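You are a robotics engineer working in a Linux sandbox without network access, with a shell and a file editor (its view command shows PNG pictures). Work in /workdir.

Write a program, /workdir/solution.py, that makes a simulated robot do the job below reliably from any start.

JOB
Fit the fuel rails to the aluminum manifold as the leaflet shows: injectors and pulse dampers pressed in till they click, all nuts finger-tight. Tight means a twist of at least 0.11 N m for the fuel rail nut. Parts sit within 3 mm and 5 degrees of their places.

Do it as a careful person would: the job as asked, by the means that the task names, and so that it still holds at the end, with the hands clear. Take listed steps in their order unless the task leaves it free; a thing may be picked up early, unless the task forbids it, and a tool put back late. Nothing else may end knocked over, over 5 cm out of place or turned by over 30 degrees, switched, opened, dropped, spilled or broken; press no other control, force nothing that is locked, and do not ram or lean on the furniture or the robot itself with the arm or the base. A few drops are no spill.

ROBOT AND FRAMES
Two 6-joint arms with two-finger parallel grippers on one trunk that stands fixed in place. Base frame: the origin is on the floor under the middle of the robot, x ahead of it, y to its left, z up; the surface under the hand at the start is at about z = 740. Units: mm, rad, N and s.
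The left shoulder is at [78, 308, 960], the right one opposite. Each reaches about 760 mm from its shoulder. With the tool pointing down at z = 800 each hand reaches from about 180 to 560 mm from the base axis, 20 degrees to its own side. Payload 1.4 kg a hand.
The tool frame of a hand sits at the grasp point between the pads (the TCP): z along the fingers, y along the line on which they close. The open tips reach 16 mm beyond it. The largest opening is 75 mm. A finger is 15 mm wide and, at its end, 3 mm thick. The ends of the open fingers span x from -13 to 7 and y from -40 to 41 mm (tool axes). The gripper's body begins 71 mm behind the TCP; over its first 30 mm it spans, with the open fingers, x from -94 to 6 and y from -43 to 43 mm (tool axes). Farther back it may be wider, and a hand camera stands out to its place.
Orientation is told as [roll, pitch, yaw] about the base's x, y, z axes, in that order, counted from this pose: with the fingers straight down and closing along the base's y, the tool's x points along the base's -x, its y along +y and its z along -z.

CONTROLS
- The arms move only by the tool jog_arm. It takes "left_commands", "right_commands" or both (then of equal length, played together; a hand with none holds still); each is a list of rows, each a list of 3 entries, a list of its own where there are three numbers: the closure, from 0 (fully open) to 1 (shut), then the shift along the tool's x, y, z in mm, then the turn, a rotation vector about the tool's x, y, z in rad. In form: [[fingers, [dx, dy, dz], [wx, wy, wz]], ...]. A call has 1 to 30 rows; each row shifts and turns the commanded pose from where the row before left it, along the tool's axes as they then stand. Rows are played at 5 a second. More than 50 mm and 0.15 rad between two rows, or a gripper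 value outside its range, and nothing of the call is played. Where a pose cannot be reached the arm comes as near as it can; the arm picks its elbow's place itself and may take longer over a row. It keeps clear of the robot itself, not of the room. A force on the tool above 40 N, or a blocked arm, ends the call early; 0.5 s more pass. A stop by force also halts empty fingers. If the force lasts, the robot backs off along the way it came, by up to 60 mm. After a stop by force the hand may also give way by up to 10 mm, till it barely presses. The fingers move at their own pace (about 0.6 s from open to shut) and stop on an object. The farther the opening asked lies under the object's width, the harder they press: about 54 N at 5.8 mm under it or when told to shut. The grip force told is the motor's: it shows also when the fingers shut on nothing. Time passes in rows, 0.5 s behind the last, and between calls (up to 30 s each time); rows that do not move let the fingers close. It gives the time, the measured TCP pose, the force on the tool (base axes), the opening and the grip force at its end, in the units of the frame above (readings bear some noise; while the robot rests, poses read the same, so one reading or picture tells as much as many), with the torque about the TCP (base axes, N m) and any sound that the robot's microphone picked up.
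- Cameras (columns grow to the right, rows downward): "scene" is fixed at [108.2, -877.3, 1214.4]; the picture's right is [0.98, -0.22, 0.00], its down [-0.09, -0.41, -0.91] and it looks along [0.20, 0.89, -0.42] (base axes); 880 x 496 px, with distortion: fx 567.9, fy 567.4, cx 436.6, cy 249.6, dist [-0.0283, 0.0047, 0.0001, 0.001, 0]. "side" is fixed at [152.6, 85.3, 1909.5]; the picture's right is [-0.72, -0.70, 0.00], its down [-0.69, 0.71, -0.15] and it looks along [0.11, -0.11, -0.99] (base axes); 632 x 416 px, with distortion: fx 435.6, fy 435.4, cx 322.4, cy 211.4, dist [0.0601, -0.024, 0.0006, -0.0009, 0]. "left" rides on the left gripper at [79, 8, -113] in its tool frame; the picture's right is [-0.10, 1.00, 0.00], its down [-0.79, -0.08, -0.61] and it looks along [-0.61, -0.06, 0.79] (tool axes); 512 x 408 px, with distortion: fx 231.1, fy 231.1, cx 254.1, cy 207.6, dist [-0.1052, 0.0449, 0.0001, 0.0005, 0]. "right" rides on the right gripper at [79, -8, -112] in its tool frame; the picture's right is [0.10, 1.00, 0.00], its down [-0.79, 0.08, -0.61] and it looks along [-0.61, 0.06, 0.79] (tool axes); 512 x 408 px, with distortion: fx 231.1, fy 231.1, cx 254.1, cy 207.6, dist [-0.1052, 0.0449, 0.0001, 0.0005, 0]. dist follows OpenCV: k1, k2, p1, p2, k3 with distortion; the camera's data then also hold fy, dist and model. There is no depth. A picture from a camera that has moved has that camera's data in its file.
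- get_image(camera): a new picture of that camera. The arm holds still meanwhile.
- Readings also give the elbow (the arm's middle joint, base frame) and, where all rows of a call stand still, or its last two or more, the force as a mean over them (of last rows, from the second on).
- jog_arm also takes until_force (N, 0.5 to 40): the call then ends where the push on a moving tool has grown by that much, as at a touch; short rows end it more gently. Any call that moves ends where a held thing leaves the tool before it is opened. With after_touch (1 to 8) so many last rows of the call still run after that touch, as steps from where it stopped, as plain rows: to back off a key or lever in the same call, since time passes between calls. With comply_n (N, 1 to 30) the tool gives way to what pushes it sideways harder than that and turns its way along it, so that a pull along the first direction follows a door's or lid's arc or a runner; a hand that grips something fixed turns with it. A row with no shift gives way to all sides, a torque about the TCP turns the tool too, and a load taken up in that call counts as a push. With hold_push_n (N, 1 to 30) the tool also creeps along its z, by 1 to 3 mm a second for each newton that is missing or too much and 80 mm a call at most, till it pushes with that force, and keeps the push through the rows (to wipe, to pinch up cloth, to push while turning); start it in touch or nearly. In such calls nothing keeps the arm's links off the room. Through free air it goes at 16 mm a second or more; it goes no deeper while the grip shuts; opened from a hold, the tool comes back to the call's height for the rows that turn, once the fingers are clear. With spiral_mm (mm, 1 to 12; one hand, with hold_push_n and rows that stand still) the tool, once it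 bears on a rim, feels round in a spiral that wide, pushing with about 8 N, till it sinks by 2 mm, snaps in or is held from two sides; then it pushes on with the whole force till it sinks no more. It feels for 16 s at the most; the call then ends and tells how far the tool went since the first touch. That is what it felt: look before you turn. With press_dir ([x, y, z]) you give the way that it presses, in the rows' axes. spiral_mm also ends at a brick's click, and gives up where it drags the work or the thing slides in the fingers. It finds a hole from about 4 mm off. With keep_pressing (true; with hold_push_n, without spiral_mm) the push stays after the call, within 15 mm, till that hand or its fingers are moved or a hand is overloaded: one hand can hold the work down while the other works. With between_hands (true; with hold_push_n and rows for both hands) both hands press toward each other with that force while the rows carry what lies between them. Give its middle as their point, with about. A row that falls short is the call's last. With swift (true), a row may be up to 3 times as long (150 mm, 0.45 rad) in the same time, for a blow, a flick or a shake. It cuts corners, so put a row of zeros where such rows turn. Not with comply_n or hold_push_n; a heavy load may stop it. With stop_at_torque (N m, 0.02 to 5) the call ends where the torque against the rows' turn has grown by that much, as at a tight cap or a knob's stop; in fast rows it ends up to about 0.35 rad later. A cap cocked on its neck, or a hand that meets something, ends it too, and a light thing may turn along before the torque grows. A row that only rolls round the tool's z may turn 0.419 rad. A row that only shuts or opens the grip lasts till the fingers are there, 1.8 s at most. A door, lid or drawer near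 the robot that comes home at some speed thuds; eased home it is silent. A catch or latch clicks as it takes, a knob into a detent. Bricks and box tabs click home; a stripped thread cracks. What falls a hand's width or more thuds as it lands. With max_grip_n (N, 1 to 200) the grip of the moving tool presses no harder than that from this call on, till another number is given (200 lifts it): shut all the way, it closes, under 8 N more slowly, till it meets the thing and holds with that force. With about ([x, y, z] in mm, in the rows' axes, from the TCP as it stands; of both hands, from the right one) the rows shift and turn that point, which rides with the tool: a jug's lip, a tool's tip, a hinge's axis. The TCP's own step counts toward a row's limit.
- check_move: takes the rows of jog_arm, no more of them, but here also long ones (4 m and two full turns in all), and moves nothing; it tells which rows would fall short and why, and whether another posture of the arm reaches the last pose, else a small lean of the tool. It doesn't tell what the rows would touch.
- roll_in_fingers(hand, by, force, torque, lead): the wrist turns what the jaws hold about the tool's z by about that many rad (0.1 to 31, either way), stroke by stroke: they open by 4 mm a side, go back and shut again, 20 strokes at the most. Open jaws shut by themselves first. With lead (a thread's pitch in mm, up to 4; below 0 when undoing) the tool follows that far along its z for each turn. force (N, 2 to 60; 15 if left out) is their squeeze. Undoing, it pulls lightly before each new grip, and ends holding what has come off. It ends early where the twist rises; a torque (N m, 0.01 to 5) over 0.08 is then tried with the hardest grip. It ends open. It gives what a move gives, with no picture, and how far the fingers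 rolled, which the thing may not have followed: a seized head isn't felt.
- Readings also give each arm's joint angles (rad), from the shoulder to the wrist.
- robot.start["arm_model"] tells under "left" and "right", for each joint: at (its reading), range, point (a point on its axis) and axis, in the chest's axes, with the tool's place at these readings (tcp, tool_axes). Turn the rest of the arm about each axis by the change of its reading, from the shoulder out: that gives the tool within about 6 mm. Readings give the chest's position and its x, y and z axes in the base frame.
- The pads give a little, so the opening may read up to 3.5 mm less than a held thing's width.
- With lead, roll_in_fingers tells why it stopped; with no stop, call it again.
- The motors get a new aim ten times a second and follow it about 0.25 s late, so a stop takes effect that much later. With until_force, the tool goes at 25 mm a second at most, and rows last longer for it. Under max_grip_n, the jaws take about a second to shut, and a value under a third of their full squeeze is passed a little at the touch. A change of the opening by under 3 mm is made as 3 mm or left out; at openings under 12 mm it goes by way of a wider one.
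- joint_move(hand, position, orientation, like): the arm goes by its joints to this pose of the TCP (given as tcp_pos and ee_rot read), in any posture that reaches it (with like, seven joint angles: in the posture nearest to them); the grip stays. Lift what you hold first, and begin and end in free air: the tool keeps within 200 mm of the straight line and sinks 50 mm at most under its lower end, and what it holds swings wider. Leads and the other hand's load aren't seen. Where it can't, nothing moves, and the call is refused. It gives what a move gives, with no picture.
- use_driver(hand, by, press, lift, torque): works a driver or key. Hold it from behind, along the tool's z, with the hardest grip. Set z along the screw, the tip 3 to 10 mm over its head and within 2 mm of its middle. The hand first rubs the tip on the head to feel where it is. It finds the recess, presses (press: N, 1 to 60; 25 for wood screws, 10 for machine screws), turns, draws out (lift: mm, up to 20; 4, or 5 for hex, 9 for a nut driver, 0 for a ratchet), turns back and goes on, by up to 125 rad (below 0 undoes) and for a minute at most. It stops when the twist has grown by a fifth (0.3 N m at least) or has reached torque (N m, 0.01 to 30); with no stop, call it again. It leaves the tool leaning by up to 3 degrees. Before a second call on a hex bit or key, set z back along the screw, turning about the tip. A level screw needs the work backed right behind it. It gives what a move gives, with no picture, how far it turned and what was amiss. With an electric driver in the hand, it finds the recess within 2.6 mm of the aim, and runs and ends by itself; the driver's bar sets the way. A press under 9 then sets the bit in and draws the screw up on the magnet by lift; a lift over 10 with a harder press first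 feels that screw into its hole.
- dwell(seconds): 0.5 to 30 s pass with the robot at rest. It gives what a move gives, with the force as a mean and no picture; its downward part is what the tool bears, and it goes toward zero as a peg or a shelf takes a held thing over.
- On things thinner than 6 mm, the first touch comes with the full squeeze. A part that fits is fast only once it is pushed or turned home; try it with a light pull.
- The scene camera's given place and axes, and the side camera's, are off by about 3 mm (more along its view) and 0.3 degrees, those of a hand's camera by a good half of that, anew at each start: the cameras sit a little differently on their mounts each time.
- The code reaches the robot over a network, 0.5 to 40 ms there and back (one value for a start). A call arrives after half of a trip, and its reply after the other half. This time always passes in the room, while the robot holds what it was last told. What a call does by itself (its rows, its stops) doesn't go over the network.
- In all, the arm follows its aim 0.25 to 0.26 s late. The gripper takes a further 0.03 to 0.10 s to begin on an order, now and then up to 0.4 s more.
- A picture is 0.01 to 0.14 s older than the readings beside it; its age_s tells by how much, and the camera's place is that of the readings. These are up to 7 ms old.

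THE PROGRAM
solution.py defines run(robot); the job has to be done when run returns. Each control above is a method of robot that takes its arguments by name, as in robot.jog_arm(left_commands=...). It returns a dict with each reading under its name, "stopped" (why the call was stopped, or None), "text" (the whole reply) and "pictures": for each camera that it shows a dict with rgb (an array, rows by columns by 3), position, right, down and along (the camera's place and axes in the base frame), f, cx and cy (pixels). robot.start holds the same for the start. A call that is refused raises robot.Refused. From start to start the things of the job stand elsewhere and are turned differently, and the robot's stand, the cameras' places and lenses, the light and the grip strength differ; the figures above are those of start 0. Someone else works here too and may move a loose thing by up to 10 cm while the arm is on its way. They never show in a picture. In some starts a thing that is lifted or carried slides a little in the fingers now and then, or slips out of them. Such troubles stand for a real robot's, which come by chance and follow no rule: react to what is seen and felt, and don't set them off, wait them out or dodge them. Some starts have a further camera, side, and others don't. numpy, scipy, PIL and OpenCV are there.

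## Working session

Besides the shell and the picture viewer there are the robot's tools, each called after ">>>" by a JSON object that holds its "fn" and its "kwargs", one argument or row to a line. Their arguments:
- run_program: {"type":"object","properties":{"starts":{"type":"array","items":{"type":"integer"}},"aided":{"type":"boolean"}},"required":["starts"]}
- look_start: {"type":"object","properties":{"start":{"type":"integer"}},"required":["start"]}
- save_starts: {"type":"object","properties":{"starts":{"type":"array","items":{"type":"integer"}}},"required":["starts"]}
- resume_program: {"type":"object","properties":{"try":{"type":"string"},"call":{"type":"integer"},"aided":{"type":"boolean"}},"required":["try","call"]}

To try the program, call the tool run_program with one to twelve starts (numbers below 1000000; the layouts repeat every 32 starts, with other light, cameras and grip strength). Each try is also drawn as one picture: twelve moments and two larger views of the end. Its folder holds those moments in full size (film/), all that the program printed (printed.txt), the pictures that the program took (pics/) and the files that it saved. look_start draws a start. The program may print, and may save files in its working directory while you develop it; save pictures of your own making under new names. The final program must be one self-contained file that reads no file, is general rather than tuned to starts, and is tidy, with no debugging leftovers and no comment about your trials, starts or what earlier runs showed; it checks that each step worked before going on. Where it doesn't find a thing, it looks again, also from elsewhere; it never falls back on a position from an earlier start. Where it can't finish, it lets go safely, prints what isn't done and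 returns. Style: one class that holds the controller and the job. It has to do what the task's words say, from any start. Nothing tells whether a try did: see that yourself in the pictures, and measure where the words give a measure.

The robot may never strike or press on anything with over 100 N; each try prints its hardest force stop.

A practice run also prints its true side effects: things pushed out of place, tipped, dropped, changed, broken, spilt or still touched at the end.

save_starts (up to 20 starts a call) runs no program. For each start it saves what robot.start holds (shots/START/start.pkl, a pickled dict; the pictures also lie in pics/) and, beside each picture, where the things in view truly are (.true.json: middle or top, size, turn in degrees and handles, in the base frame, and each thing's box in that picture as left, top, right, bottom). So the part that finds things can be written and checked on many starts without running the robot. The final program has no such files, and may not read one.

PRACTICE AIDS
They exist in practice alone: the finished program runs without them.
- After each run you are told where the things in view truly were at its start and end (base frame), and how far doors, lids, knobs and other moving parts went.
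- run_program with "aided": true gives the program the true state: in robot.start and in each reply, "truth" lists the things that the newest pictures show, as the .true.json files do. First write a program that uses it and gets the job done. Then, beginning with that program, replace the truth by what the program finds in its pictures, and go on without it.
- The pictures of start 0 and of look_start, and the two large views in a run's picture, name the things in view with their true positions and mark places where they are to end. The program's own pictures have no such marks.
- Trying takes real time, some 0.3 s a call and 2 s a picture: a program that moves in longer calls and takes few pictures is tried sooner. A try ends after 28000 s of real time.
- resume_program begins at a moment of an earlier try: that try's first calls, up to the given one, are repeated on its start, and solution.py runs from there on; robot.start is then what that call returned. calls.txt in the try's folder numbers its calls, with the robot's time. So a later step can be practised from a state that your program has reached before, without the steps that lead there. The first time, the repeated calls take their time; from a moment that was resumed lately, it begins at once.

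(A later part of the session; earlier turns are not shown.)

```bash
cd /workdir && for s in 0 1 2 3 5 6 7 9 10 12 13 27; do echo "== $s"; grep -E "TRY|RANGE|EYE|STILL|pull" runs/034_start$s/out.txt | cut -c1-150; done | head -330
```

```text
== 0
 385 #198 RANGE [455. 120.]
 390 #200 EYE [ 0.14 -0.95  0.29]
 407 #208    pull 0.9824187866666989
 407 #208 TRY 0 120 [0.29 1.88 0.17] [0.28 0.46 0.  ] [-1.18 -1.1  -2.15] True
 420 #212    pull 10.863027438692484
 433 #220    pull 0.9965748730558062
 433 #220 TRY 1 60 [0.67 0.7  1.7 ] [ 0.41  0.23 -0.27] [-0.24  0.19 -1.08] True
 442 #223    pull 14.514606576062192
 452 #229    pull 15.931536040302376
 452 #229 TRY 2 29 [ 0.26 -0.15  2.37] [0.91 0.26 2.05] [-1.35 -1.48  2.42] False
 469 #237    pull 12.465448875911534
 469 #237 TRY 3 120 [ 1.18 -0.25  4.05] [ 2.19 -1.13  2.  ] [-8.24  0.9   1.45] False
 488 #246    pull 18.91523278105501
 488 #246 TRY 4 60 [0.24 0.47 4.37] [-2.6  -2.19  1.4 ] [-5.51 -1.05  2.12] False
 502 #254    pull 16.78011906591837
 502 #254 TRY 5 29 [-0.09  1.21  3.21] [0.52 0.46 1.82] [-1.33 -1.16  1.7 ] False
 522 #264    pull 12.39781955178887
 522 #264 TRY 6 120 [ 1.49 -3.34  6.08] [ 1.03 -3.08  1.53] [-8.29 -0.01  1.06] False
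 541 #273    pull 0.5505300725243387
 541 #273 TRY 7 60 [0.03 1.15 1.9 ] [ 0.25  0.83 -0.82] [-0.54  0.23 -0.85] True
 549 #276    pull 14.257069285138755
 562 #284    pull 17.275415281733444
 562 #284 TRY 8 29 [ 2.09 -0.23  4.44] [-2.66 -2.08  1.94] [-4.44 -2.24  1.45] False
 581 #294    pull 12.705717091844576
 581 #294 TRY 9 120 [-0.17  0.6   1.89] [ 0.67 -0.29  2.17] [-8.1   0.45  1.08] False
 599 #303    pull 19.267726912261537
 599 #303 TRY 10 60 [ 1.1  -0.45  4.52] [ 0.44 -0.27  1.83] [-4.6  -2.14  2.31] False
 613 #310    pull 19.980581121975547
 613 #310 TRY 11 29 [ 0.64 -0.08  4.66] [ 0.45 -1.36  1.82] [-2.01 -2.84  1.44] False
 617 #313 RANGE [455. 120.]
 618 #315 EYE [ 0.14 -0.95  0.28]
 635 #323    pull 15.882946347213988
 635 #323 TRY 0 120 [0.47 0.35 2.66] [0.7  0.03 2.73] [-6.16  0.5   2.04] False
 653 #331    pull 20.287345332957443
 653 #331 TRY 1 60 [ 0.55 -0.17  5.35] [-0.07 -2.08  2.16] [-4.27 -3.04  2.56] False
 668 #340    pull 18.989241672830303
 668 #340 TRY 2 29 [0.45 0.13 2.42] [ 0.44 -0.33  2.55] [-1.33 -2.37  2.24] False
 687 #350    pull 13.503600155951176
 687 #350 TRY 3 120 [ 0.34 -1.09  2.46] [ 1.99 -2.37  2.42] [-6.69 -2.76  1.95] False
 705 #359    pull 0.1263395679934547
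 705 #359 TRY 4 60 [-0.54  1.8   2.84] [-2.77 -0.4   0.5 ] [-1.9   1.48  0.86] True
 713 #362    pull 14.647790836908143
 725 #370    pull 1.7013720045119953
 725 #370 TRY 5 29 [-2.56 -0.11  1.2 ] [-2.59 -0.17  1.21] [-2.85  1.19 -0.24] True
 732 #373    pull 17.049823931379933
 750 #382    pull 0.8918809651353286
 750 #382 TRY 6 120 [-2.23 -0.31  2.06] [-2.02 -0.54  1.76] [-0.01  1.35  0.38] True
 763 #386    pull 17.430913720303693
 777 #394    pull 23.004520917774357
 777 #394 TRY 7 60 [-1.72 -0.39  2.45] [-1.65 -0.51  2.13] [-1.32  0.89  2.49] False
 792 #403    pull 1.5558923593827103
 792 #403 TRY 8 29 [1.06 0.82 4.03] [0.71 0.11 3.97] [-1.71  0.29  1.  ] True
 865 #440 RANGE [170.  50.]
 875 #443 EYE [ 0.53 -0.04  0.84]
 886 #450    pull 10.849613982309052
 886 #450 TRY 0 50 [4.39 1.69 1.23] [1.77 2.87 0.18] [ 2.85  3.52 -0.16] False
 903 #459    pull 11.118054664688543
 903 #459 TRY 1 50 [0.77 0.56 5.73] [-1.22 -2.13  1.54] [1.97 2.22 0.89] False
 918 #468    pull 10.631879438771307
 918 #468 TRY 2 29 [1.12 4.04 5.02] [-2.44 -1.77  2.98] [0.11 1.51 0.63] False
 933 #477    pull 14.00568231718728
 933 #477 TRY 3 50 [2.93 5.34 4.11] [1.33 3.31 1.2 ] [3.03 2.75 0.64] False
 950 #486    pull 15.742663101493577
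 950 #486 TRY 4 50 [0.84 0.14 7.  ] [-4.29 -3.12  3.38] [-0.06  3.66  0.52] False
 965 #495    pull 16.764807235116905
 965 #495 TRY 5 29 [2.53 1.85 7.13] [-1.08  0.48  0.77] [0.79 1.09 0.93] False
 980 #504    pull 11.399111628163382
 980 #504 TRY 6 50 [2.14 0.15 5.79] [-2.2  -2.58  1.04] [0.7  0.23 0.69] False
 995 #513    pull 19.269548207412186
 995 #513 TRY 7 50 [0.58 0.31 7.87] [-2.75 -2.04  4.1 ] [0.33 1.68 0.88] False
1010 #522    pull 16.56419215646804
1010 #522 TRY 8 29 [1.17 0.88 7.06] [-1.94  0.21  1.06] [0.33 1.92 0.93] False
1024 #531    pull 18.177016540630802
1024 #531 TRY 9 50 [-0.3   1.79  4.66] [-1.98 -1.56  3.2 ] [1.56 0.18 0.76] False
1039 #540    pull 13.43895120674506
1039 #540 TRY 10 50 [-0.56  0.96  9.01] [-3.59 -3.61  6.26] [1.41 0.82 0.97] False
1054 #549    pull 15.6605563235413
1054 #549 TRY 11 29 [-0.15  0.32  7.6 ] [-0.88  1.13  1.72] [0.76 0.73 1.09] False
1059 #552 RANGE [355.  55.]
1067 #555 EYE [-0.54 -0.    0.84]
1078 #562    pull 1.0923903270166875
1078 #562 TRY 0 55 [-1.21  0.85 12.55] [2.95 2.78 5.1 ] [-0.52  0.16 -1.94] True
1085 #565    pull 19.061891073597053
1098 #573    pull 1.181771146739834
1098 #573 TRY 1 55 [-1.46 -0.68 16.44] [2.41 0.48 4.09] [-0.55  0.24 -1.96] True
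1104 #576    pull 18.112778188478273
1116 #584    pull 1.1388093241891966
1116 #584 TRY 2 29 [-0.47  0.55 15.22] [ 1.35 -0.32  3.18] [ 1.16 -0.88 -1.86] True
1121 #587    pull 16.898739192810353
1133 #595    pull 1.1320270903898972
1133 #595 TRY 3 55 [ 1.75  1.3  14.85] [ 3.14 -1.28  2.38] [-0.76 -0.55 -2.16] True
1139 #598    pull 12.121758659999045
1151 #606    pull 0.5882287097431345
1151 #606 TRY 4 55 [-1.72 -2.45  6.13] [1.46 1.84 3.6 ] [-1.59 -0.1  -1.53] True
1157 #609    pull 14.715038502728476
1168 #617    pull 0.3013754535842281
1168 #617 TRY 5 29 [ 0.71  4.1  12.86] [ 0.74 -0.31  0.51] [ 0.52 -0.54 -1.24] True
1174 #620    pull 20.837819997315364
1186 #628    pull 0.5407041753660451
1186 #628 TRY 6 55 [-0.82 -3.49  3.7 ] [ 1.15 -1.36  0.42] [-1.27 -0.29 -1.49] True
1192 #631    pull 15.264248089355078
1204 #639    pull 0.13706348133553092
1204 #639 TRY 7 55 [-0.19  0.4  11.44] [ 0.68 -0.46 -1.52] [-2.12 -0.51 -1.22] True
1210 #642    pull 12.00393760796328
== 1
 410 #205 RANGE [455. 120.]
 425 #209 EYE [ 0.13 -0.96  0.27]
 441 #217    pull 13.998487831624857
 441 #217 TRY 0 120 [-0.33  2.03  0.51] [ 1.65 -1.58  0.3 ] [-6.44 -0.62  0.25] False
 457 #224    pull 19.78066011024623
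 457 #224 TRY 1 60 [0.18 0.06 2.86] [ 2.55 -1.55  0.67] [ 1.05 -4.86  0.81] False
 470 #231    pull 15.855248735166128
 470 #231 TRY 2 29 [-0.21 -0.06  4.83] [ 0.6  -2.1   0.33] [-0.51 -3.4   0.9 ] False
 490 #241    pull 11.707834033621793
 490 #241 TRY 3 120 [ 2.57 -0.58  1.98] [ 3.63 -1.47  1.17] [-3.39 -3.14 -0.09] False
 507 #250    pull 1.9966931053711505
 507 #250 TRY 4 60 [0.04 1.6  1.85] [-3.55 -1.04  1.09] [-1.07  3.49 -1.31] True
 515 #253    pull 13.872659136300285
 528 #261    pull 18.266167531672636
 528 #261 TRY 5 29 [-0.26  2.8   1.72] [ 1.45 -1.21  2.56] [ 0.07 -3.43  1.08] False
 547 #271    pull 13.713662519801574
 547 #271 TRY 6 120 [ 0.14 -2.03  3.22] [ 1.3  -2.73  0.49] [-5.66 -1.56 -0.01] False
 565 #280    pull 18.764949040425336
 565 #280 TRY 7 60 [ 0.19 -1.49  5.99] [ 1.37 -0.41  0.3 ] [-1.01 -3.54  0.67] False
 580 #288    pull 15.631279548069983
 580 #288 TRY 8 29 [-0.37  0.2   4.04] [ 1.13 -1.36  0.23] [ 0.34 -3.01  0.89] False
 599 #298    pull 11.593126153802928
 599 #298 TRY 9 120 [ 0.56 -0.    4.37] [ 1.24 -1.8   0.15] [-5.47 -2.39 -0.06] False
 618 #307    pull 19.554140781953606
 618 #307 TRY 10 60 [-0.15 -1.2   3.05] [-0.73 -0.69  1.86] [-0.53 -3.76  0.86] False
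 631 #314    pull 16.606954519350325
 631 #314 TRY 11 29 [-0.14  0.2   4.71] [ 0.81 -1.12  0.3 ] [-0.11 -2.54  0.74] False
 635 #317 RANGE [455. 120.]
 636 #319 EYE [ 0.13 -0.96  0.26]
 650 #325    pull 11.169442313334002
 650 #325 TRY 0 120 [-0.27  0.02  3.83] [ 0.05 -1.46  0.5 ] [-2.91 -3.12  0.21] False
 666 #332    pull 18.976892699386667
 666 #332 TRY 1 60 [ 0.27 -0.26  5.55] [ 1.6  -1.12  0.4 ] [ 0.4  -3.12  0.66] False
 681 #341    pull 2.2240974297094454
 681 #341 TRY 2 29 [-0.88  0.87  0.52] [-1.46  0.11  0.24] [-1.81  2.16  0.39] True
 687 #344    pull 12.532969683862575
 705 #353    pull 14.450437091932713
 705 #353 TRY 3 120 [ 0.75 -0.62  2.26] [ 0.91 -0.53  2.34] [-6.11  1.32  1.3 ] False
 723 #362    pull 1.9640044657708131
 723 #362 TRY 4 60 [-0.82  0.9   1.74] [-1.81  0.23 -0.58] [-0.64  2.98 -0.69] True
 731 #365    pull 15.728471066824227
 743 #373    pull 18.418854693677417
 743 #373 TRY 5 29 [-0.92  0.14  2.17] [-0.37  1.54  2.98] [0.33 0.59 1.48] False
 762 #382    pull 14.391054723821753
 762 #382 TRY 6 120 [ 0.39 -1.12  5.78] [ 0.41 -2.1   1.47] [-5.96  0.42  1.23] False
 780 #391    pull 20.57808567214306
 780 #391 TRY 7 60 [-0.78  0.3   2.3 ] [ 0.54 -1.04  1.38] [-3.23 -2.23  1.64] False
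 794 #399    pull 16.91996241774939
 794 #399 TRY 8 29 [-0.68 -0.22  3.7 ] [ 0.97 -1.21  1.27] [-0.04 -2.49  1.69] False
 812 #408    pull 14.367147589083743
 812 #408 TRY 9 120 [0.48 0.43 4.83] [ 0.81 -1.29  1.16] [-4.96 -0.61  1.32] False
 830 #417    pull 20.483519305366485
 830 #417 TRY 10 60 [1.32 0.29 3.32] [-0.23 -1.27  0.89] [-3.38 -2.82  1.4 ] False
 844 #426    pull 2.0148395679543682
 844 #426 TRY 11 29 [-2.95  0.43 -0.37] [-3.22  0.62 -0.89] [-2.33  2.56 -0.83] True
 862 #437 RANGE [490. 180.]
 873 #440 EYE [ 0.37 -0.38  0.85]
 884 #445    pull 0.1195037378267898
 884 #445 TRY 0 120 [-0.25 -0.18  5.  ] [-0.07 -0.01 -1.44] [-0.84 -0.34 -1.35] True
 892 #448    pull 3.115913379448557
 892 #448 STILL FAST
== 2
 418 #210 RANGE [455. 120.]
 428 #213 EYE [ 0.13 -0.96  0.27]
 444 #221    pull 2.3486159734250123
 444 #221 TRY 0 120 [-0.84  0.28  1.28] [-0.61  0.57 -0.41] [ 0.65  1.18 -1.29] True
 457 #225    pull 12.201947566642161
 471 #233    pull 2.18318283959195
 471 #233 TRY 1 60 [-0.37  1.11  1.84] [-0.68  0.35 -0.53] [-0.76  1.46 -0.9 ] True
 479 #236    pull 14.079567184938014
 491 #244    pull 2.5122575800793356
 491 #244 TRY 2 29 [-0.65  0.37  0.1 ] [-1.56  0.24 -0.42] [-1.24  1.09 -0.9 ] True
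 497 #247    pull 14.981834875155187
 513 #254    pull 15.312514833400883
 513 #254 TRY 3 120 [1.17 0.39 3.  ] [ 3.26 -1.16  1.23] [-3.47 -1.34  1.08] False
 532 #263    pull 2.0302019561345332
 532 #263 TRY 4 60 [-0.61 -0.41  4.88] [-2.    0.03 -0.54] [-1.07  1.35 -0.52] True
 540 #266    pull 16.63964568992685
 552 #274    pull 2.5164753912036986
 552 #274 TRY 5 29 [0.28 1.01 4.26] [ 0.37  0.27 -0.76] [-0.25  0.27 -1.01] True
 558 #277    pull 15.457743163908276
 576 #286    pull 16.772450740188333
 576 #286 TRY 6 120 [ 0.35 -2.11  1.56] [ 0.7  -1.87  2.17] [-4.56 -0.25  1.08] False
 595 #295    pull 2.450979940411571
 595 #295 TRY 7 60 [1.57 1.64 1.9 ] [-0.69 -0.66 -0.16] [-0.65 -0.04 -1.06] True
 603 #298    pull 15.753306648409534
 615 #306    pull 2.5007999969967614
 615 #306 TRY 8 29 [-0.85  0.57  1.92] [-0.62  0.03  2.32] [-1.66  0.9  -0.71] True
 631 #317 RANGE [175.  50.]
 641 #320 EYE [ 0.5  -0.01  0.87]
 651 #327    pull 1.417870881867998
 651 #327 TRY 0 50 [-1.29 -0.8   5.65] [ 0.31 -0.89 -0.52] [ 0.39  0.02 -0.7 ] True
 652 #328 RANGE [175.  55.]
 655 #330 EYE [ 0.5  -0.01  0.87]
 666 #337    pull 1.602864081299117
 666 #337 TRY 0 55 [-0.24  0.32  0.21] [-0.15  0.29 -0.1 ] [ 0.3   0.73 -1.06] True
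 667 #338 RANGE [175.  55.]
 670 #340 EYE [ 0.51 -0.01  0.86]
 680 #347    pull 1.2243990852142588
 680 #347 TRY 0 55 [-0.22  0.01  0.5 ] [-0.48  0.09  0.29] [-0.12  0.3  -0.38] True
== 3
 427 #212 RANGE [430.  60.]
 436 #215 EYE [-0.25 -0.84  0.48]
 447 #222    pull 1.7332892519993948
 447 #222 TRY 0 60 [-1.05 -0.09 -0.5 ] [-0.83 -0.34 -0.45] [-0.6   0.37 -1.72] True
 454 #225    pull 15.995508672984784
 466 #233    pull 16.32270285757886
 466 #233 TRY 1 60 [-0.83  0.87  3.23] [ 0.12 -0.43  1.81] [ 1.26 -2.3   0.13] False
 479 #241    pull 16.068791130476825
 479 #241 TRY 2 29 [ 0.31 -0.1   6.44] [ 1.87 -0.7   0.28] [ 2.17 -1.97 -0.16] False
 493 #250    pull 19.030988115278433
 493 #250 TRY 3 60 [ 2.69 -0.93  5.15] [ 4.39 -1.62  0.48] [ 1.37 -3.13 -0.24] False
 506 #257    pull 15.20720076148939
 506 #257 TRY 4 60 [-1.18  0.36  5.13] [-0.97 -0.53  0.47] [ 0.66 -2.36 -0.4 ] False
 519 #265    pull 16.265178003529854
 519 #265 TRY 5 29 [0.23 1.01 3.25] [ 1.19 -0.2   0.38] [ 2.65 -1.49  0.79] False
 533 #274    pull 15.222150235469599
 533 #274 TRY 6 60 [-1.07 -0.73  3.32] [ 2.28 -2.73  0.37] [ 1.22 -3.65 -0.03] False
 546 #281    pull 16.421581275239873
 546 #281 TRY 7 60 [-0.01 -0.15  6.15] [ 2.2  -0.88  0.64] [ 1.83 -3.38 -0.07] False
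 559 #289    pull 16.709624144223653
 559 #289 TRY 8 29 [ 0.14 -0.03  4.25] [ 1.3  -1.17  0.48] [ 1.92 -2.28 -0.07] False
 572 #297    pull 17.52213976323469
 572 #297 TRY 9 60 [0.05 0.4  5.17] [ 2.18 -2.24  2.56] [ 1.46 -2.93 -0.06] False
 588 #306    pull 17.428734171839324
 588 #306 TRY 10 60 [0.8  0.54 0.84] [ 0.3  -0.51  1.38] [ 1.75 -2.31 -0.35] False
 601 #315    pull 16.67731983184956
 601 #315 TRY 11 29 [ 0.67 -0.19  4.35] [ 0.9  -1.3   0.39] [ 2.1  -2.17 -0.14] False
 605 #318 RANGE [430.  60.]
 606 #320 EYE [-0.25 -0.86  0.45]
 618 #327    pull 16.160157789178925
 618 #327 TRY 0 60 [0.22 1.03 3.2 ] [ 1.76 -1.55  2.4 ] [ 0.09 -6.24  2.03] False
 632 #335    pull 2.0638295473575
 632 #335 TRY 1 60 [-0.1  -0.56  5.54] [-0.5  -0.23  0.84] [-0.06  0.41  0.05] True
 638 #338    pull 15.761866586002952
 649 #346    pull 1.2092005365340128
 649 #346 TRY 2 29 [0.15 0.03 1.56] [ 0.15 -0.27  1.17] [-0.71 -0.44  1.01] True
 654 #349    pull 15.676589389965102
 666 #357    pull 1.5698340031121916
 666 #357 TRY 3 60 [ 1.28 -0.29  2.94] [ 1.38 -0.56  1.05] [ 0.4  -1.07  0.38] True
 673 #360    pull 18.479485703337446
 686 #368    pull 1.6743585688458325
 686 #368 TRY 4 60 [-1.01 -0.87  4.74] [-0.66 -0.66  1.32] [-0.63  0.08  0.55] True
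 693 #371    pull 16.171223688783925
 703 #379    pull 1.696328052921558
 703 #379 TRY 5 29 [-1.    0.17  3.6 ] [-1.05 -0.18  1.31] [-1.73  0.14  0.87] True
 708 #382    pull 15.28559643679273
 721 #390    pull 18.294611484389293
 721 #390 TRY 6 60 [ 0.23 -3.05  4.75] [ 2.34 -4.41  2.95] [-3.36 -6.66  2.54] False
 735 #398    pull 16.177132250781483
 735 #398 TRY 7 60 [ 0.54 -0.06  5.92] [ 2.45 -1.42  2.72] [ 0.25 -6.51  2.33] False
 747 #406    pull 1.7966792550282662
 747 #406 TRY 8 29 [-0.28 -0.19  4.62] [-0.57 -0.85  0.82] [-0.85 -0.16  0.49] True
 768 #419 RANGE [115.  60.]
 781 #422 EYE [ 0.48 -0.88 -0.07]
 796 #430    pull 0.8566274486959173
 796 #430 TRY 0 60 [-0.14 -0.31  2.28] [-0.01 -0.86  2.12] [-0.37 -1.88  2.24] True
 807 #434    pull 0.5059252553083979
 807 #434 STILL FAST
== 5
 458 #239 RANGE [400. 120.]
 469 #242 EYE [-0.77 -0.57  0.28]
 485 #250    pull 2.6499068096392193
 485 #250 TRY 0 120 [-0.57 -0.35  0.53] [-0.2  -0.15  1.09] [ 0.57 -0.2  -0.87] True
 497 #254    pull 12.929155251891757
 511 #262    pull 2.339712318482384
 511 #262 TRY 1 60 [-2.17 -0.48  0.88] [-1.8  -0.3   0.48] [-1.26  1.34 -0.32] True
 519 #265    pull 16.21936913862237
 531 #273    pull 2.6112898504943587
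 531 #273 TRY 2 29 [-1.78 -0.38  0.94] [-1.72 -0.12  0.41] [-2.1   0.83 -0.09] True
 537 #276    pull 16.92179159109287
 555 #285    pull 2.461902460919532
 555 #285 TRY 3 120 [-0.76 -0.5   1.4 ] [-0.32 -0.28  0.91] [ 0.95  0.51 -0.62] True
 568 #289    pull 18.37635012034002
 581 #297    pull 2.383927144804602
 581 #297 TRY 4 60 [0.06 0.06 4.78] [-0.61 -0.57  0.22] [-0.12  0.39 -0.36] True
 589 #300    pull 19.143823345408123
 600 #307    pull 2.6592965534645145
 600 #307 TRY 5 29 [-0.49  0.9   3.1 ] [ 0.13 -0.19  1.32] [-0.32 -0.15 -0.27] True
 606 #310    pull 16.645929222884206
 624 #319    pull 17.919610221375933
 624 #319 TRY 6 120 [-0.35 -0.26  0.66] [ 0.63 -1.57  3.68] [-2.23  0.28  1.21] False
 643 #328    pull 23.551013555770965
 643 #328 TRY 7 60 [0.5  1.27 5.  ] [ 1.84 -1.46  1.94] [-0.02 -4.36  1.46] False
 658 #337    pull 2.639214120895417
 658 #337 TRY 8 29 [ 0.33 -0.78  7.56] [ 0.86 -0.46 -0.04] [ 0.95 -0.53 -0.1 ] True
 675 #347 RANGE [165.  55.]
 682 #349 EYE [ 0.51 -0.08  0.85]
 692 #356    pull 0.3933960289479046
 692 #356 TRY 0 55 [-0.37  0.59  2.23] [-0.27  0.36 -0.32] [ 0.07  0.54 -0.57] True
 698 #359    pull 0.07138373679867982
 698 #359 STILL FAST
== 6
 522 #279 RANGE [450. 120.]
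 526 #281 EYE [ 0.06 -0.95  0.3 ]
 542 #289    pull 1.5253913405472304
 542 #289 TRY 0 120 [1.32 1.74 1.65] [ 0.1  -0.01  1.55] [-2.31 -0.81 -0.44] True
 554 #293    pull 8.636546704254556
 568 #301    pull 1.557807139869169
 568 #301 TRY 1 60 [ 2.07 -0.16  6.2 ] [-0.23 -1.    0.3 ] [-1.02 -2.15 -0.41] True
 576 #304    pull 11.022324065228759
 588 #312    pull 1.4727473716792474
 588 #312 TRY 2 29 [1.41 1.29 3.94] [ 0.36 -0.46  0.26] [ 0.01 -1.29 -0.43] True
 594 #315    pull 12.026484939522561
 613 #324    pull 1.5166474150980775
 613 #324 TRY 3 120 [ 3.91 -1.85  5.91] [ 2.24 -2.92  1.93] [-3.64 -2.85 -0.47] True
 625 #328    pull 11.921690437700363
 639 #336    pull 1.6605104687178027
 639 #336 TRY 4 60 [ 0.72 -0.4   0.19] [ 0.41 -0.49  0.79] [-0.94 -2.44 -0.43] True
 647 #339    pull 13.604717306951898
 659 #347    pull 1.4789164346360621
 659 #347 TRY 5 29 [3.05 2.5  3.82] [0.07 0.57 0.11] [-0.55 -0.52 -0.65] True
 665 #350    pull 13.595445678484793
 684 #359    pull 1.5380574753761493
 684 #359 TRY 6 120 [1.02 0.58 3.61] [-0.45 -2.86  3.58] [-6.75 -2.3  -0.14] True
 696 #363    pull 15.823557027963261
 711 #371    pull 21.86077735837125
 711 #371 TRY 7 60 [ 0.81 -0.67  5.6 ] [-1.   -2.17  2.28] [-2.27 -4.74  1.82] False
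 726 #380    pull 18.588785532799193
 726 #380 TRY 8 29 [0.93 1.53 6.1 ] [-1.5  -1.23  2.17] [-2.49 -3.22  1.94] False
 745 #390    pull 1.3190878887414783
 745 #390 TRY 9 120 [1.61 0.75 4.32] [0.71 0.78 0.4 ] [-7.05 -2.47  0.02] True
 807 #419 RANGE [495. 180.]
 815 #422 EYE [ 0.4  -0.33  0.85]
```

```bash
cd /workdir; awk '$1>=625' runs/034_start2/out.txt | cut -c1-220 | head -70; grep -n "" runs/034_start2/calls.txt | sed -n 345,358p | cut -c1-300
```

```text
  rail [ 250. -121.  761.] up 1.0 m 0.46 w 0.37 
  nut [ 424. -123.  749.] up 0.1 m 0.58 w 0.47 
  spacer [ 540. -187.  759.] up 1.0 m 0.77 w 0.63 
  nut [ 334. -220.  762.] up 1.0 m 0.60 w 0.51 
  damper [ 548. -373.  754.] up 1.0 m 0.96 w 0.63 
  spacer [ 340. -378.  759.] up 1.0 m 0.77 w 0.71 
  spacer [ 398. -422.  758.] up 1.0 m 0.81 w 0.67 
  spacer [ 528. -280.  758.] up 1.0 m 0.76 w 0.51 
  damper [ 228. -315.  754.] up 1.0 m 0.79 w 0.63 
  nut [ 507. -235.  746.] up 1.0 m 0.64 w 0.47 
  injector [343. 237. 749.] up -0.0 m 0.60 w 0.53 
  injector [656. 239. 749.] up -0.0 m 0.62 w 0.55 
  injector [223. 388. 749.] up -0.0 m 0.58 w 0.46 
  nut [ 385. -123.  749.] up 0.1 m 0.61 w 0.43 
  injector [563. 251. 748.] up -0.0 m 0.63 w 0.50 
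  rail [233. 210. 761.] up 1.0 m 0.47 w 0.34 
  injector [341. 469. 749.] up -0.0 m 0.53 w 0.40 
  injector [516. 440. 749.] up -0.0 m 0.66 w 0.46
 625 #310    confirm nut 0.56 0.57 [-1.84 -2.53  0.07]
 629 #314       settle 3 [-1.09 -1.   -3.31]
 630 #315    shut 12.2 14.2 [-0.65  1.32 -3.32]
 631 #317    grasp 0 0.57 39 [ 0.43 -0.01 -0.25] [0.02 0.81 0.08]
 631 #317 PLAN 1.6 r@seat[311  98] t0 l1 w12.2
 631 #317 RANGE [175.  50.]
 641 #320    anchor 0.82 500 [ 0.36 -1.47  0.71 -0.2  -0.26 -0.14]
 641 #320    grasp 7 0.46 37 [-0.25 -0.16  0.49] [ 0.31 -0.71 -0.09]
 641 #320 EYE [ 0.5  -0.01  0.87]
 644 #323       settle 3 [-1.3  -0.79 -1.65]
 651 #327    pull 1.417870881867998
 651 #327 TRY 0 50 [-1.29 -0.8   5.65] [ 0.31 -0.89 -0.52] [ 0.39  0.02 -0.7 ] True
 651 #327 MISHAP deliver out of reach
 652 #328 PLAN 1.6 r@seat[311  98] t0 l0 w12.2
 652 #328 RANGE [175.  55.]
 655 #330    anchor 0.77 489 [ 0.06 -0.46  1.46 -0.05 -0.2  -0.23]
 655 #330    grasp 0 0.59 35 [ 0.06 -0.07  0.41] [-0.03 -0.01 -0.04]
 655 #330 EYE [ 0.5  -0.01  0.87]
 659 #333       settle 3 [-0.24  0.33  3.79]
 666 #337    pull 1.602864081299117
 666 #337 TRY 0 55 [-0.24  0.32  0.21] [-0.15  0.29 -0.1 ] [ 0.3   0.73 -1.06] True
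 666 #337 MISHAP deliver out of reach
 667 #338 PLAN 3.1 r@seat[311  98] t0 l0 w12.2
 667 #338 RANGE [175.  55.]
 670 #340    anchor 0.77 492 [-0.12 -0.52  1.26 -0.06 -0.19 -0.23]
 670 #340    grasp 7 0.53 36 [0.02 0.03 0.05] [-0.02 -0.37  0.01]
 670 #340 EYE [ 0.51 -0.01  0.86]
 674 #343       settle 3 [-0.22  0.01  3.5 ]
 680 #347    pull 1.2243990852142588
 680 #347 TRY 0 55 [-0.22  0.01  0.5 ] [-0.48  0.09  0.29] [-0.12  0.3  -0.38] True
 680 #347 MISHAP deliver out of reach
 682 #348 PLAN 3.5 r@seat[311  98] t0 l0 w11.8
 697 #352       settle 3 [ 43.54 -30.4  -94.09]
 702 #354 jog_arm stopped in row 1 (right hand): the force on the tool passed its limit at 152 N (the readings are from after the stop); the commanded pose is now the measured one >> stops so far: 1, the hardest at 152 N
 703 #355 joint_move None >> stops so far: 1, the hardest at 152 N
 704 #355 MISHAP deliver stopped in row 1 (right hand): the force on the tool passed its limit at 152 N (the readings are from after the stop); the commanded pose is now the measured one
 704 #355 PLAN nut [6.8  5.02 5.03] r@[ 388 -128] t0 l12 w14.2 | r@seat[311  98] t0 l12 w14.2
 704 #356 jog_arm None >> stops so far: 1, the hardest at 152 N
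 711 #357    confirm nut 0.0 0.0 [0. 0. 0.]
 711 #357 gone nut [ 388.37 -128.29  740.13]
 711 #357 gone nut [ 422.71 -119.76  740.09]
 711 #357 MISHAP fetch the part isn't where it was
 711 #358 jog_arm None >> stops so far: 1, the hardest at 152 N
 714 #359 sweep right 14 13 14
 714 #360 jog_arm None >> stops so far: 1, the hardest at 152 N
 720 #361 jog_arm None >> stops so far: 1, the hardest at 152 N
 724 #362 sweep left 4 3 2
 724 #363 jog_arm None >> stops so far: 1, the hardest at 152 N
 728 #364 jog_arm None >> stops so far: 1, the hardest at 152 N
 732 #365 sweep right 85 57 66
 732 #366 jog_arm None >> stops so far: 1, the hardest at 152 N
 735 #367 sweep right 19 17 7
345:345 678.0 s jog_arm
346:346 679.5 s jog_arm
347:347 680.4 s jog_arm
348:348 681.5 s jog_arm
349:349 688.0 s jog_arm
350:350 690.9 s jog_arm
351:351 694.0 s jog_arm
352:352 697.2 s jog_arm
353:353 702.1 s jog_arm
354:354 703.0 s jog_arm
355:355 703.7 s joint_move
356:356 711.1 s jog_arm
357:357 711.2 s get_image
358:358 713.9 s jog_arm
```

```bash
cd /workdir && cat > an34.py <<'E'
import re,numpy as np,sys
import matplotlib
E
python3 an34.py; for s in 6 7 9 10 12 13 27; do echo "== $s"; grep -E "TRY|RANGE|EYE|STILL" runs/034_start$s/out.txt | cut -d' ' -f2- | sed -e 's/^ *[0-9]* *#[0-9]* //' -e 's/  */ /g'| cut -c1-110; done | tail -n +12
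```

```text
TRY 8 29 [0.93 1.53 6.1 ] [-1.5 -1.23 2.17] [-2.49 -3.22 1.94] False
TRY 9 120 [1.61 0.75 4.32] [0.71 0.78 0.4 ] [-7.05 -2.47 0.02] True
RANGE [495. 180.]
EYE [ 0.4 -0.33 0.85]
TRY 0 120 [2.97 2.35 3.16] [ 1.34 -3.38 2.9 ] [ 0.81 -5.08 1.52] False
TRY 1 60 [ 2.32 -0.6 6.74] [ 0.99 -1.33 1.36] [ 1.76 -3.01 1.31] False
TRY 2 29 [ 2.35 -0.47 5.05] [ 1.3 -1.26 1.57] [ 3.03 -1.32 1.43] False
TRY 3 120 [4.68 0.67 3.14] [ 4.62 -0.5 1.75] [ 0.51 -5.46 1.31] False
TRY 4 60 [0.59 0.76 2.14] [-0.34 0.02 1.16] [-0.92 -0.73 -0.7 ] True
TRY 5 29 [2.39 0.85 3.66] [0.93 0. 1.48] [ 1.96 -0.12 1.12] False
TRY 6 120 [ 2.82 -1.51 4.94] [ 0.86 -3.62 1.36] [ 0.38 -5.97 1.51] False
TRY 7 60 [ 1.99 -0.01 3.64] [ 0.73 -1.14 1.36] [ 2.09 -1.87 1.22] False
TRY 8 29 [4.05 0.02 5.72] [-1.02 -0.3 -0.22] [-0.13 -0.15 -0.39] True
== 7
RANGE [460. 120.]
EYE [ 0.22 -0.93 0.29]
TRY 0 120 [-0.88 0.45 2.48] [ 0.11 0.21 -0.97] [-0.85 0.02 -1.76] True
RANGE [460. 120.]
EYE [ 0.21 -0.94 0.27]
TRY 0 120 [0.39 0.4 3.78] [-0.62 -1.27 -0.27] [-6.35 -0.27 -0.87] False
TRY 1 60 [-0.32 0.03 0.02] [-0.05 -1.45 0.21] [-2.61 -2.97 -0.74] False
TRY 2 29 [ 0.36 -0.09 -1.94] [ 0.18 0.26 -2.13] [ 0.09 1.4 -3.37] True
RANGE [460. 120.]
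RANGE [390. 120.]
RANGE [390. 120.]
EYE [-0.86 -0.44 0.27]
TRY 0 120 [ 0.98 -0.13 4.48] [ 0.59 -0.36 -0.1 ] [-0.08 -0.6 -1.47] True
TRY 1 60 [-1.35 -0.81 1.73] [-0.24 -0.09 0.85] [-0.23 0.84 -0.42] True
TRY 2 29 [-0.62 1.29 4.34] [ 2.14 -3.32 3.22] [-0.31 -4.52 1.6 ] False
TRY 3 120 [1.91 1.17 2.99] [2.6 0.05 2.4 ] [-3.73 -1.79 1.52] False
TRY 4 60 [-2.19 1.84 2.58] [-0.47 -0.48 0.69] [-0.15 0.61 0.22] True
TRY 5 29 [-2.38 0.29 3.51] [-0.6 -0.48 1.26] [-0.86 0.6 0.37] True
TRY 6 120 [ 0.24 -0.32 2.82] [ 0.28 -1.13 1.38] [ 1.26 -0.14 0.15] True
TRY 7 60 [ 0.08 -0.69 3.42] [ 0.52 -0.82 1.37] [1. 0.03 1.08] True
TRY 8 29 [ 0.41 -0.53 3.79] [1.09 0.04 3.25] [-0.14 0.29 3.35] True
RANGE [495. 180.]
EYE [ 0.38 -0.31 0.87]
TRY 0 120 [0.46 0.65 3.08] [ 0.21 -0.02 0.41] [-0.43 -0.52 0.16] True
STILL FAST
== 9
RANGE [370. 60.]
EYE [-0.96 -0.12 0.25]
TRY 0 60 [-0.45 -1.94 2.46] [ 3.08 -1.17 0.73] [ 1.66 -5.36 -1. ] True
TRY 1 60 [-0.1 -1.54 3.94] [ 5.18 -1.86 1.66] [-1.09 -7.2 0.63] False
TRY 2 29 [-0.96 -1.54 2.76] [ 3.66 -0.53 1.8 ] [ 4.18 -2.57 -0.07] True
TRY 3 60 [ 0.61 -0.42 2.51] [ 5.81 -0.22 2.42] [ 0.97 -5.48 0.99] True
RANGE [370. 60.]
EYE [-0.95 -0.13 0.29]
TRY 0 60 [ 2.7 -3.19 10.23] [ 5.52 -4.23 9.86] [ 1.82 -11.45 8.99] False
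TRY 1 60 [ 5.56 -1.55 10.06] [ 5.99 -1.83 9.87] [ 3.55 -9.84 9.25] False
TRY 2 29 [ 6.62 -1.6 9.97] [ 6.62 -1.56 9.41] [ 5.4 -5.02 10.05] False
TRY 3 60 [ 7.72 -1.3 9.84] [ 8.69 -2.23 9.6 ] [ 3.53 -9.65 8.79] False
TRY 4 60 [ 4.49 -0.78 9.79] [ 4.61 -0.94 9.35] [ 4.62 -7.13 8.59] False
TRY 5 29 [ 4.86 -1.52 9.61] [ 5.34 -1.21 9.14] [ 4.63 -3.97 9.86] False
TRY 6 60 [ 3.3 -1.43 9.71] [ 5.38 -2.44 9.16] [ 4.03 -8.33 8.51] False
TRY 7 60 [ 6.27 -1.31 9.48] [ 6.08 -2.19 9.12] [ 3.7 -7.02 8.36] False
TRY 8 29 [ 2.87 -2.74 9.44] [ 5.99 -1.9 8.7 ] [ 3.66 -2.9 9.64] False
TRY 9 60 [ 3.31 -1.57 8.93] [ 4.71 -2.11 8.8 ] [ 0.23 -7.36 7.95] False
TRY 10 60 [ 2.16 -1.08 9.01] [ 3.44 -0.79 8.57] [-0.05 -7.04 7.86] False
TRY 11 29 [ 1.77 -0.8 8.82] [ 3. -0.84 8.46] [ 1.77 -2.84 9.25] False
RANGE [370. 60.]
EYE [-0.94 -0.13 0.3 ]
TRY 0 60 [ 3. -1.93 8.03] [ 4.39 -1.21 7.7 ] [ 0.27 -5.72 7.01] False
TRY 1 60 [-0.03 -2.14 7.63] [ 3.81 -2.06 7.31] [-0.89 -9.27 7.05] False
TRY 2 29 [ 3.25 -0.51 7.58] [ 3. -1.77 7.24] [ 1.4 -3.19 7.91] False
TRY 3 60 [ 3.56 -0.21 7.48] [ 5.34 -2.39 7.06] [ 0.38 -6.76 6.65] False
TRY 4 60 [-2.2 -1.86 7.34] [-0.03 -1.18 6.88] [ 2.12 -2.9 6.76] False
TRY 5 29 [ 1.07 -0.9 7.02] [ 2.2 -0.75 6.78] [ 1. -3.06 7.58] False
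TRY 6 60 [ 1.08 -3.61 7.19] [ 3.34 -2.94 6.69] [-2.37 -8.66 6.46] False
TRY 7 60 [ 0.12 -1.89 6.97] [ 4.44 -3.03 6.61] [-1.07 -9.91 6.31] False
TRY 8 29 [ 2.74 -1.85 7.01] [ 2.93 -1.64 7.85] [ 1.81 -5.35 7.61] True
RANGE [455. 120.]
EYE [ 0.14 -0.96 0.25]
TRY 0 120 [-0.55 -1.24 5.24] [ 0.63 -2.06 2.06] [-8.27 -3.3 1.83] False
TRY 1 60 [-1.27 -0.27 1.88] [-1.42 -0.54 0.37] [-2.06 0.13 -0.58] True
TRY 2 29 [ 0.36 -1.64 4.33] [ 3.7 -3.94 1.32] [ 0.78 -6.89 1.48] False
TRY 3 120 [ 0.88 -0.35 0.45] [ 0.88 -0.38 0.32] [-2.61 -1.37 -0.5 ] True
TRY 4 60 [-2.46 -0.83 1.75] [-1.23 -1. 2.04] [-1.81 -1.28 -0.15] True
TRY 5 29 [-0.56 1.03 3.26] [ 0.74 -0.2 1.83] [-0.78 -1.4 0.71] True
TRY 6 120 [-0.43 -2.1 4.18] [ 0.18 -0.41 1.96] [-4.13 -1.92 1.36] True
TRY 7 60 [0.54 0.35 4.6 ] [ 0.29 -0.37 2.32] [-2.03 -2.08 1.33] True
TRY 8 29 [ 0.06 -0.87 4.03] [ 0.05 -0.55 2.03] [-1.09 -1.53 1.2 ] True
== 10
RANGE [135. 55.]
EYE [ 0.39 -0.32 0.86]
TRY 0 55 [1.39 0.82 2.85] [0.16 0.15 1.06] [ 0.5 -0.51 0.73] True
TRY 1 55 [ 1.47 -0.36 1.49] [ 1.13 -0.28 1.38] [ 0.79 -1.8 0.65] True
TRY 2 29 [ 0.46 -0.34 1.66] [ 0.16 -0.49 1. ] [ 0.53 -0.66 0.82] True
TRY 3 55 [ 0.82 -0.69 3.02] [ 0.28 -0.37 1.55] [ 0.57 -1.44 0.86] True
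TRY 4 55 [-0.24 -0.32 1.75] [-0.17 -0.42 1.54] [-0.23 -1.09 1.25] True
TRY 5 29 [0.15 0.05 2.11] [-0.02 0.3 2.01] [ 0.39 -0.74 0.97] True
TRY 6 55 [ 0.44 -1.08 5.7 ] [-0.49 -2.27 3.64] [-0.34 -0.49 1.41] True
TRY 7 55 [-0.34 0.92 2.28] [-0.41 0.27 2.13] [-0.69 0.3 1.44] True
TRY 8 29 [ 0.39 -0.31 4.92] [-0.3 -1.54 3.5 ] [-2.63 -0.75 3.27] False
TRY 9 55 [ 0.01 -0.62 4.46] [ 0.02 -1.03 3.54] [-1.2 0.31 0.96] True
RANGE [495. 180.]
EYE [ 0.39 -0.33 0.86]
TRY 0 120 [1.21 1.56 2.54] [ 0.29 0.1 -0.42] [-0.09 0.03 -1.21] True
STILL FAST
== 12
RANGE [450. 120.]
EYE [ 0.05 -0.96 0.26]
TRY 0 120 [-0.06 -0.54 1.41] [-0.14 -0.55 1.27] [-2.97 -2.37 -1.71] True
TRY 1 60 [-0.25 -1.6 6.3 ] [ 1.08 -0.94 0.64] [-0.56 -1.87 -1.99] True
TRY 2 29 [-1.22 -0.01 3.52] [ 1.94 -0.21 1.65] [-1.26 -3.29 0.24] False
TRY 3 120 [ 0.79 -1.06 1.61] [ 2.67 -1.62 1.2 ] [-7.5 -1.95 0.78] False
TRY 4 60 [-1.23 0.22 3.24] [-1.1 -0.36 -0.83] [-2.16 -0.77 -2.23] True
TRY 5 29 [ 0.31 -1.27 7.06] [-0.47 -0.65 -0.76] [-1.27 -1.18 -1.75] True
TRY 6 120 [-0.04 -0.26 0.98] [-1.05 -0.86 -0.63] [-4.26 -2.07 -1.53] True
TRY 7 60 [-0.16 -0.58 0.06] [-0.76 -0.62 -0.24] [-2.17 -2.14 -1.77] True
TRY 8 29 [-1.38 0.51 1.11] [-1.19 0.26 0.46] [-2.13 -0.24 -1.74] True
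RANGE [160. 60.]
EYE [ 0.52 -0.15 0.84]
TRY 0 60 [0.06 0.59 2.92] [-0.13 0.53 2.62] [-0.06 0.34 1.91] True
TRY 1 60 [0.39 0.09 3.71] [ 0.51 -0.04 3.31] [ 0.36 -0.29 2.58] True
TRY 2 29 [-1.94 -0.37 5.17] [-1.01 -0.68 4.99] [-1.13 1.45 4.61] False
TRY 3 60 [0.22 0.34 3.71] [0.4 0.19 3.31] [0.03 0.38 2.66] True
TRY 4 60 [-1.44 -0.18 5.31] [-1.74 -0.33 4.71] [0.05 2.08 4.63] False
TRY 5 29 [-1.82 1.18 5.9 ] [-1.19 0.88 5.62] [-1.65 2.16 5.74] False
TRY 6 60 [-1.56 -2.47 6.17] [-1.15 -2.51 5.75] [-2.11 1.65 5.65] False
TRY 7 60 [-2.12 0.9 5.94] [-2.05 0.55 5.62] [-1.79 2.91 5.57] False
TRY 8 29 [-1.56 1.21 5.73] [-1.53 0.92 5.42] [-2.26 2.1 5.3 ] False
TRY 9 60 [-2.28 -2.38 6.17] [-1.51 -2.65 5.85] [-4.92 2.42 5.5 ] True
== 13
RANGE [395. 120.]
EYE [-0.82 -0.5 0.27]
TRY 0 120 [-0.42 -0.28 2.93] [ 1.37 -2.04 2.32] [-3.86 -3.69 1.79] False
TRY 1 60 [0. 0.17 4.74] [ 1.82 -1.86 2.13] [ 1.07 -5.43 2.49] False
TRY 2 29 [ 0.53 -0.37 3. ] [ 1.97 -1.24 2.22] [ 2.16 -3.67 2.4 ] False
TRY 3 120 [0.87 0.2 4.34] [ 3.89 -1.55 2.37] [-2.63 -4.67 1.64] False
TRY 4 60 [-1.28 0.18 3.98] [ 0.06 -1.23 2.14] [ 1.24 -5.09 2.21] False
TRY 5 29 [-0.08 1.53 3.28] [ 1.44 -0.84 2.18] [ 2.62 -3.06 2.25] False
TRY 6 120 [ 0.07 -1.48 4.37] [ 2.09 -3.06 2.13] [-2.2 -4.7 1.88] False
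TRY 7 60 [-0.43 0. 2.79] [ 0.73 -1. 2.33] [ 2. -4.19 2.29] False
TRY 8 29 [-0.17 0.3 4.1 ] [ 1.97 -1.9 2.21] [ 2.05 -2.78 2.76] False
TRY 9 120 [-0.41 0.99 2.48] [ 1.63 -1.4 2.68] [-1.1 -5.08 1.66] False
TRY 10 60 [ 0.26 -0.53 2.58] [ 3.54 -1.44 2.43] [ 2.23 -4.56 2.38] False
TRY 11 29 [-0.26 -0.18 4.31] [ 2.49 -2.04 2.18] [ 1.62 -2.44 2.2 ] False
RANGE [395. 120.]
EYE [-0.82 -0.5 0.27]
TRY 0 120 [ 0.1 -0.03 2.68] [ 0.82 -1.2 2.34] [-0.45 -3.89 1.78] False
TRY 1 60 [-0.83 0.99 2.72] [ 0.92 -0.73 2.31] [ 0.55 -2.24 2.85] False
TRY 2 29 [-0.22 -0.26 4.36] [ 1.78 -2.27 1.97] [ 0.81 -2.43 2.29] False
TRY 3 120 [ 1. -1.33 3.87] [ 4.41 -2.31 2.03] [-0.43 -4.01 1.7 ] False
TRY 4 60 [-1.73 0.55 3.13] [-1.95 0.37 0.45] [-0.77 1.88 1.18] True
TRY 5 29 [-1.43 0.63 1.15] [-1.2 0.96 0.91] [-1.15 0.94 1.25] True
TRY 6 120 [-1.45 -1.93 2.92] [ 0.82 -2.98 2.51] [-6.43 -1.04 1.8 ] False
TRY 7 60 [-0.44 -0.29 5.48] [ 0.84 -1.63 2.25] [-2.17 -5.25 2.29] False
TRY 8 29 [-0.58 -0.23 3.24] [ 1.27 -2.24 2.06] [ 0.35 -4.61 2.9 ] False
TRY 9 120 [-0.72 -0.56 4.03] [ 1.88 -1.64 1.74] [-6.33 -2.37 1.74] False
TRY 10 60 [-0.68 0.22 4.25] [ 1.3 -1.6 1.76] [-0.93 -5.86 2.77] False
TRY 11 29 [-0.76 -0.05 0.93] [-0.22 1.18 0.82] [-0.3 0.87 0.6 ] True
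RANGE [500. 180.]
EYE [ 0.43 -0.3 0.85]
TRY 0 120 [0.84 1.77 2.52] [-0.42 -2.41 0.82] [-2.94 2.21 0.34] True
STILL FAST
== 27
RANGE [425. 60.]
EYE [-0.36 -0.89 0.28]
TRY 0 60 [0.84 0.52 2.33] [ 1.92 -0.51 1.91] [ 1.27 -4.91 1.38] False
TRY 1 60 [-0.02 -0.34 5.15] [ 1.18 -0.97 1.82] [-0. -5.24 0.76] False
TRY 2 29 [-0.3 0.23 4.03] [ 2.11 -1.69 1.9 ] [ 2.56 -4.19 1.4 ] False
TRY 3 60 [ 2.3 -1.27 2.27] [ 2.41 -0.97 2.06] [ 0.86 -5.11 1.6 ] False
TRY 4 60 [-0.12 2.57 4.22] [-0.86 -3.85 1.67] [-0.32 -5.4 1.31] False
TRY 5 29 [0.56 0.1 4.49] [ 3.63 -1.33 1.95] [ 3.24 -4.27 1.56] False
TRY 6 60 [-0.01 -1.14 2.99] [ 4.63 -2.87 1.9 ] [ 0.76 -6.05 1.18] False
TRY 7 60 [-0.02 0.1 2.99] [ 1.76 -1.74 1.46] [ 0.57 -5.97 1.08] False
TRY 8 29 [-0.35 -0.25 2.45] [ 1.06 -1.66 1.69] [ 2.19 -3.95 1.43] False
TRY 9 60 [ 0.31 -1.3 2.49] [ 4.64 -3.71 1.99] [-0.14 -6.36 0.75] False
TRY 10 60 [-1.43 0.44 2.7 ] [ 1.74 -0.75 2.37] [ 1.24 -4.63 1.06] False
TRY 11 29 [ 0.7 -0.49 2.15] [ 0.61 -1.35 3.02] [ 1.3 -2.32 1.51] False
RANGE [425. 60.]
EYE [-0.36 -0.89 0.27]
TRY 0 60 [0.17 0.07 5.12] [ 2.94 -1.72 1.24] [ 0.61 -5.45 0.35] False
TRY 1 60 [-0.08 -1.08 1.39] [ 1.73 -0.82 1.3 ] [ 0.67 -4.87 0.22] False
TRY 2 29 [-0.65 0.01 1.8 ] [ 2.46 -2.18 2.18] [ 1.27 -2.65 0.7 ] False
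TRY 3 60 [ 1.41 -0.55 2.49] [ 3.51 -1.48 1.19] [ 1.08 -5.76 0.69] False
TRY 4 60 [ 0.51 -0.28 1.77] [-2.13 -2.7 2.51] [-0.94 -2.06 0.94] False
TRY 5 29 [0.26 1. 5.82] [ 2.49 -0.2 1.6 ] [ 2.67 -3.05 1.6 ] False
TRY 6 60 [ 0.6 -1.17 2.01] [ 1.08 -3.48 1.3 ] [-2.47 -5.73 0.58] False
TRY 7 60 [-0.51 -1.33 2.18] [ 3.47 -2.16 1.71] [-0.08 -5.66 0.68] False
TRY 8 29 [-0.57 0.71 1.8 ] [ 1.6 -0.65 1.73] [ 1.95 -4.01 1. ] False
TRY 9 60 [ 0.54 -1.17 3.14] [ 3.74 -1.64 1.33] [ 0.68 -5.62 0.3 ] False
TRY 10 60 [ 0.39 -0.23 5.17] [ 2.51 -0.84 1.18] [ 0.16 -5.16 0.52] False
TRY 11 29 [ 0.29 -0.2 5.26] [ 0.94 -0.23 1.22] [ 2.44 -3.36 1.05] False
RANGE [425. 60.]
EYE [-0.36 -0.88 0.3 ]
TRY 0 60 [-2.37 -0.92 0.8 ] [-2.2 -1.07 0.7 ] [-2.68 0.9 -1.41] True
TRY 1 60 [ 1.46 -1.78 4.14] [ 2.86 -1.2 3.1 ] [-1.57 -6.48 1.52] False
TRY 2 29 [ 0.65 -0.12 5.43] [ 1.9 -1.77 1.66] [ 0.85 -4.77 1.17] False
TRY 3 60 [ 2.17 -1.45 3.5 ] [ 4.33 -2.56 1.8 ] [-1.11 -6.47 0.94] False
TRY 4 60 [-1.6 1.13 4.01] [-0.89 -1.36 -0.39] [-1.09 -0.15 -0.73] True
TRY 5 29 [-1.23 -0.61 0.99] [-1.01 -0.4 0.6 ] [-2.18 0.15 -0.71] True
TRY 6 60 [ 1.31 -2.63 2.73] [-0.46 -1.28 2.8 ] [-1.43 0.03 -1.21] True
TRY 7 60 [-0.6 0.08 4.65] [ 0.91 -0.84 2.32] [-0.28 -0.89 -0.88] True
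TRY 8 29 [-0.48 -0.63 1.47] [-0.28 -0.89 0.16] [-1.04 -0.6 -0.58] True
RANGE [490. 180.]
EYE [ 0.64 -0.7 0.31]
TRY 0 120 [-0.51 -0.23 4.91] [ 0.41 -2.23 2.44] [-5.89 -2.31 2.38] False
TRY 1 60 [ 1.21 -1.23 3.12] [ 0.91 -1.82 2.28] [-1.55 -3.24 2.13] False
TRY 2 29 [1.37 0.02 3.02] [ 0.64 -0.22 2.51] [ 0.29 -1.27 2.19] False
TRY 3 120 [ 0.3 -1.11 3.63] [ 2.83 -2.97 2.38] [-4.7 -3.07 2.17] False
TRY 4 60 [-0.67 0.72 3.52] [-1.04 0.48 2.29] [-1.34 -0.14 1.3 ] True
RANGE [75. 35.]
EYE [-0.04 0.05 1. ]
TRY 0 35 [ 1.58 -3.17 12.11] [ 2.25 -2.51 11.47] [ 0.38 -7.33 11.05] False
TRY 1 35 [ 3.54 -2.73 12.31] [ 3.52 -2.8 11.37] [ 1.52 -6.9 11.02] False
TRY 2 29 [ 1.74 -3.57 11.8 ] [ 2.13 -2.69 11.3 ] [ 0.77 -6.97 10.85] False
TRY 3 35 [ 3.2 -3.2 11.76] [ 3.29 -2.7 11.18] [ 0.42 -5.83 10.83] False
TRY 4 35 [ 0.92 -3.22 11.85] [ 0.87 -2.85 11.14] [ 0.37 -5.86 10.85] False
TRY 5 29 [ 2.48 -2.9 11.78] [ 1.93 -2.78 11.28] [ 1.54 -5.55 10.67] False
TRY 6 35 [ 1.06 -5.25 11.84] [ 1.36 -4.52 11.08] [-0.18 -8.49 10.56] FalseTraceback (most recent call last):
  File "/workdir/an34.py", line 2, in <module>
    import matplotlib
ModuleNotFoundError: No module named 'matplotlib'
```

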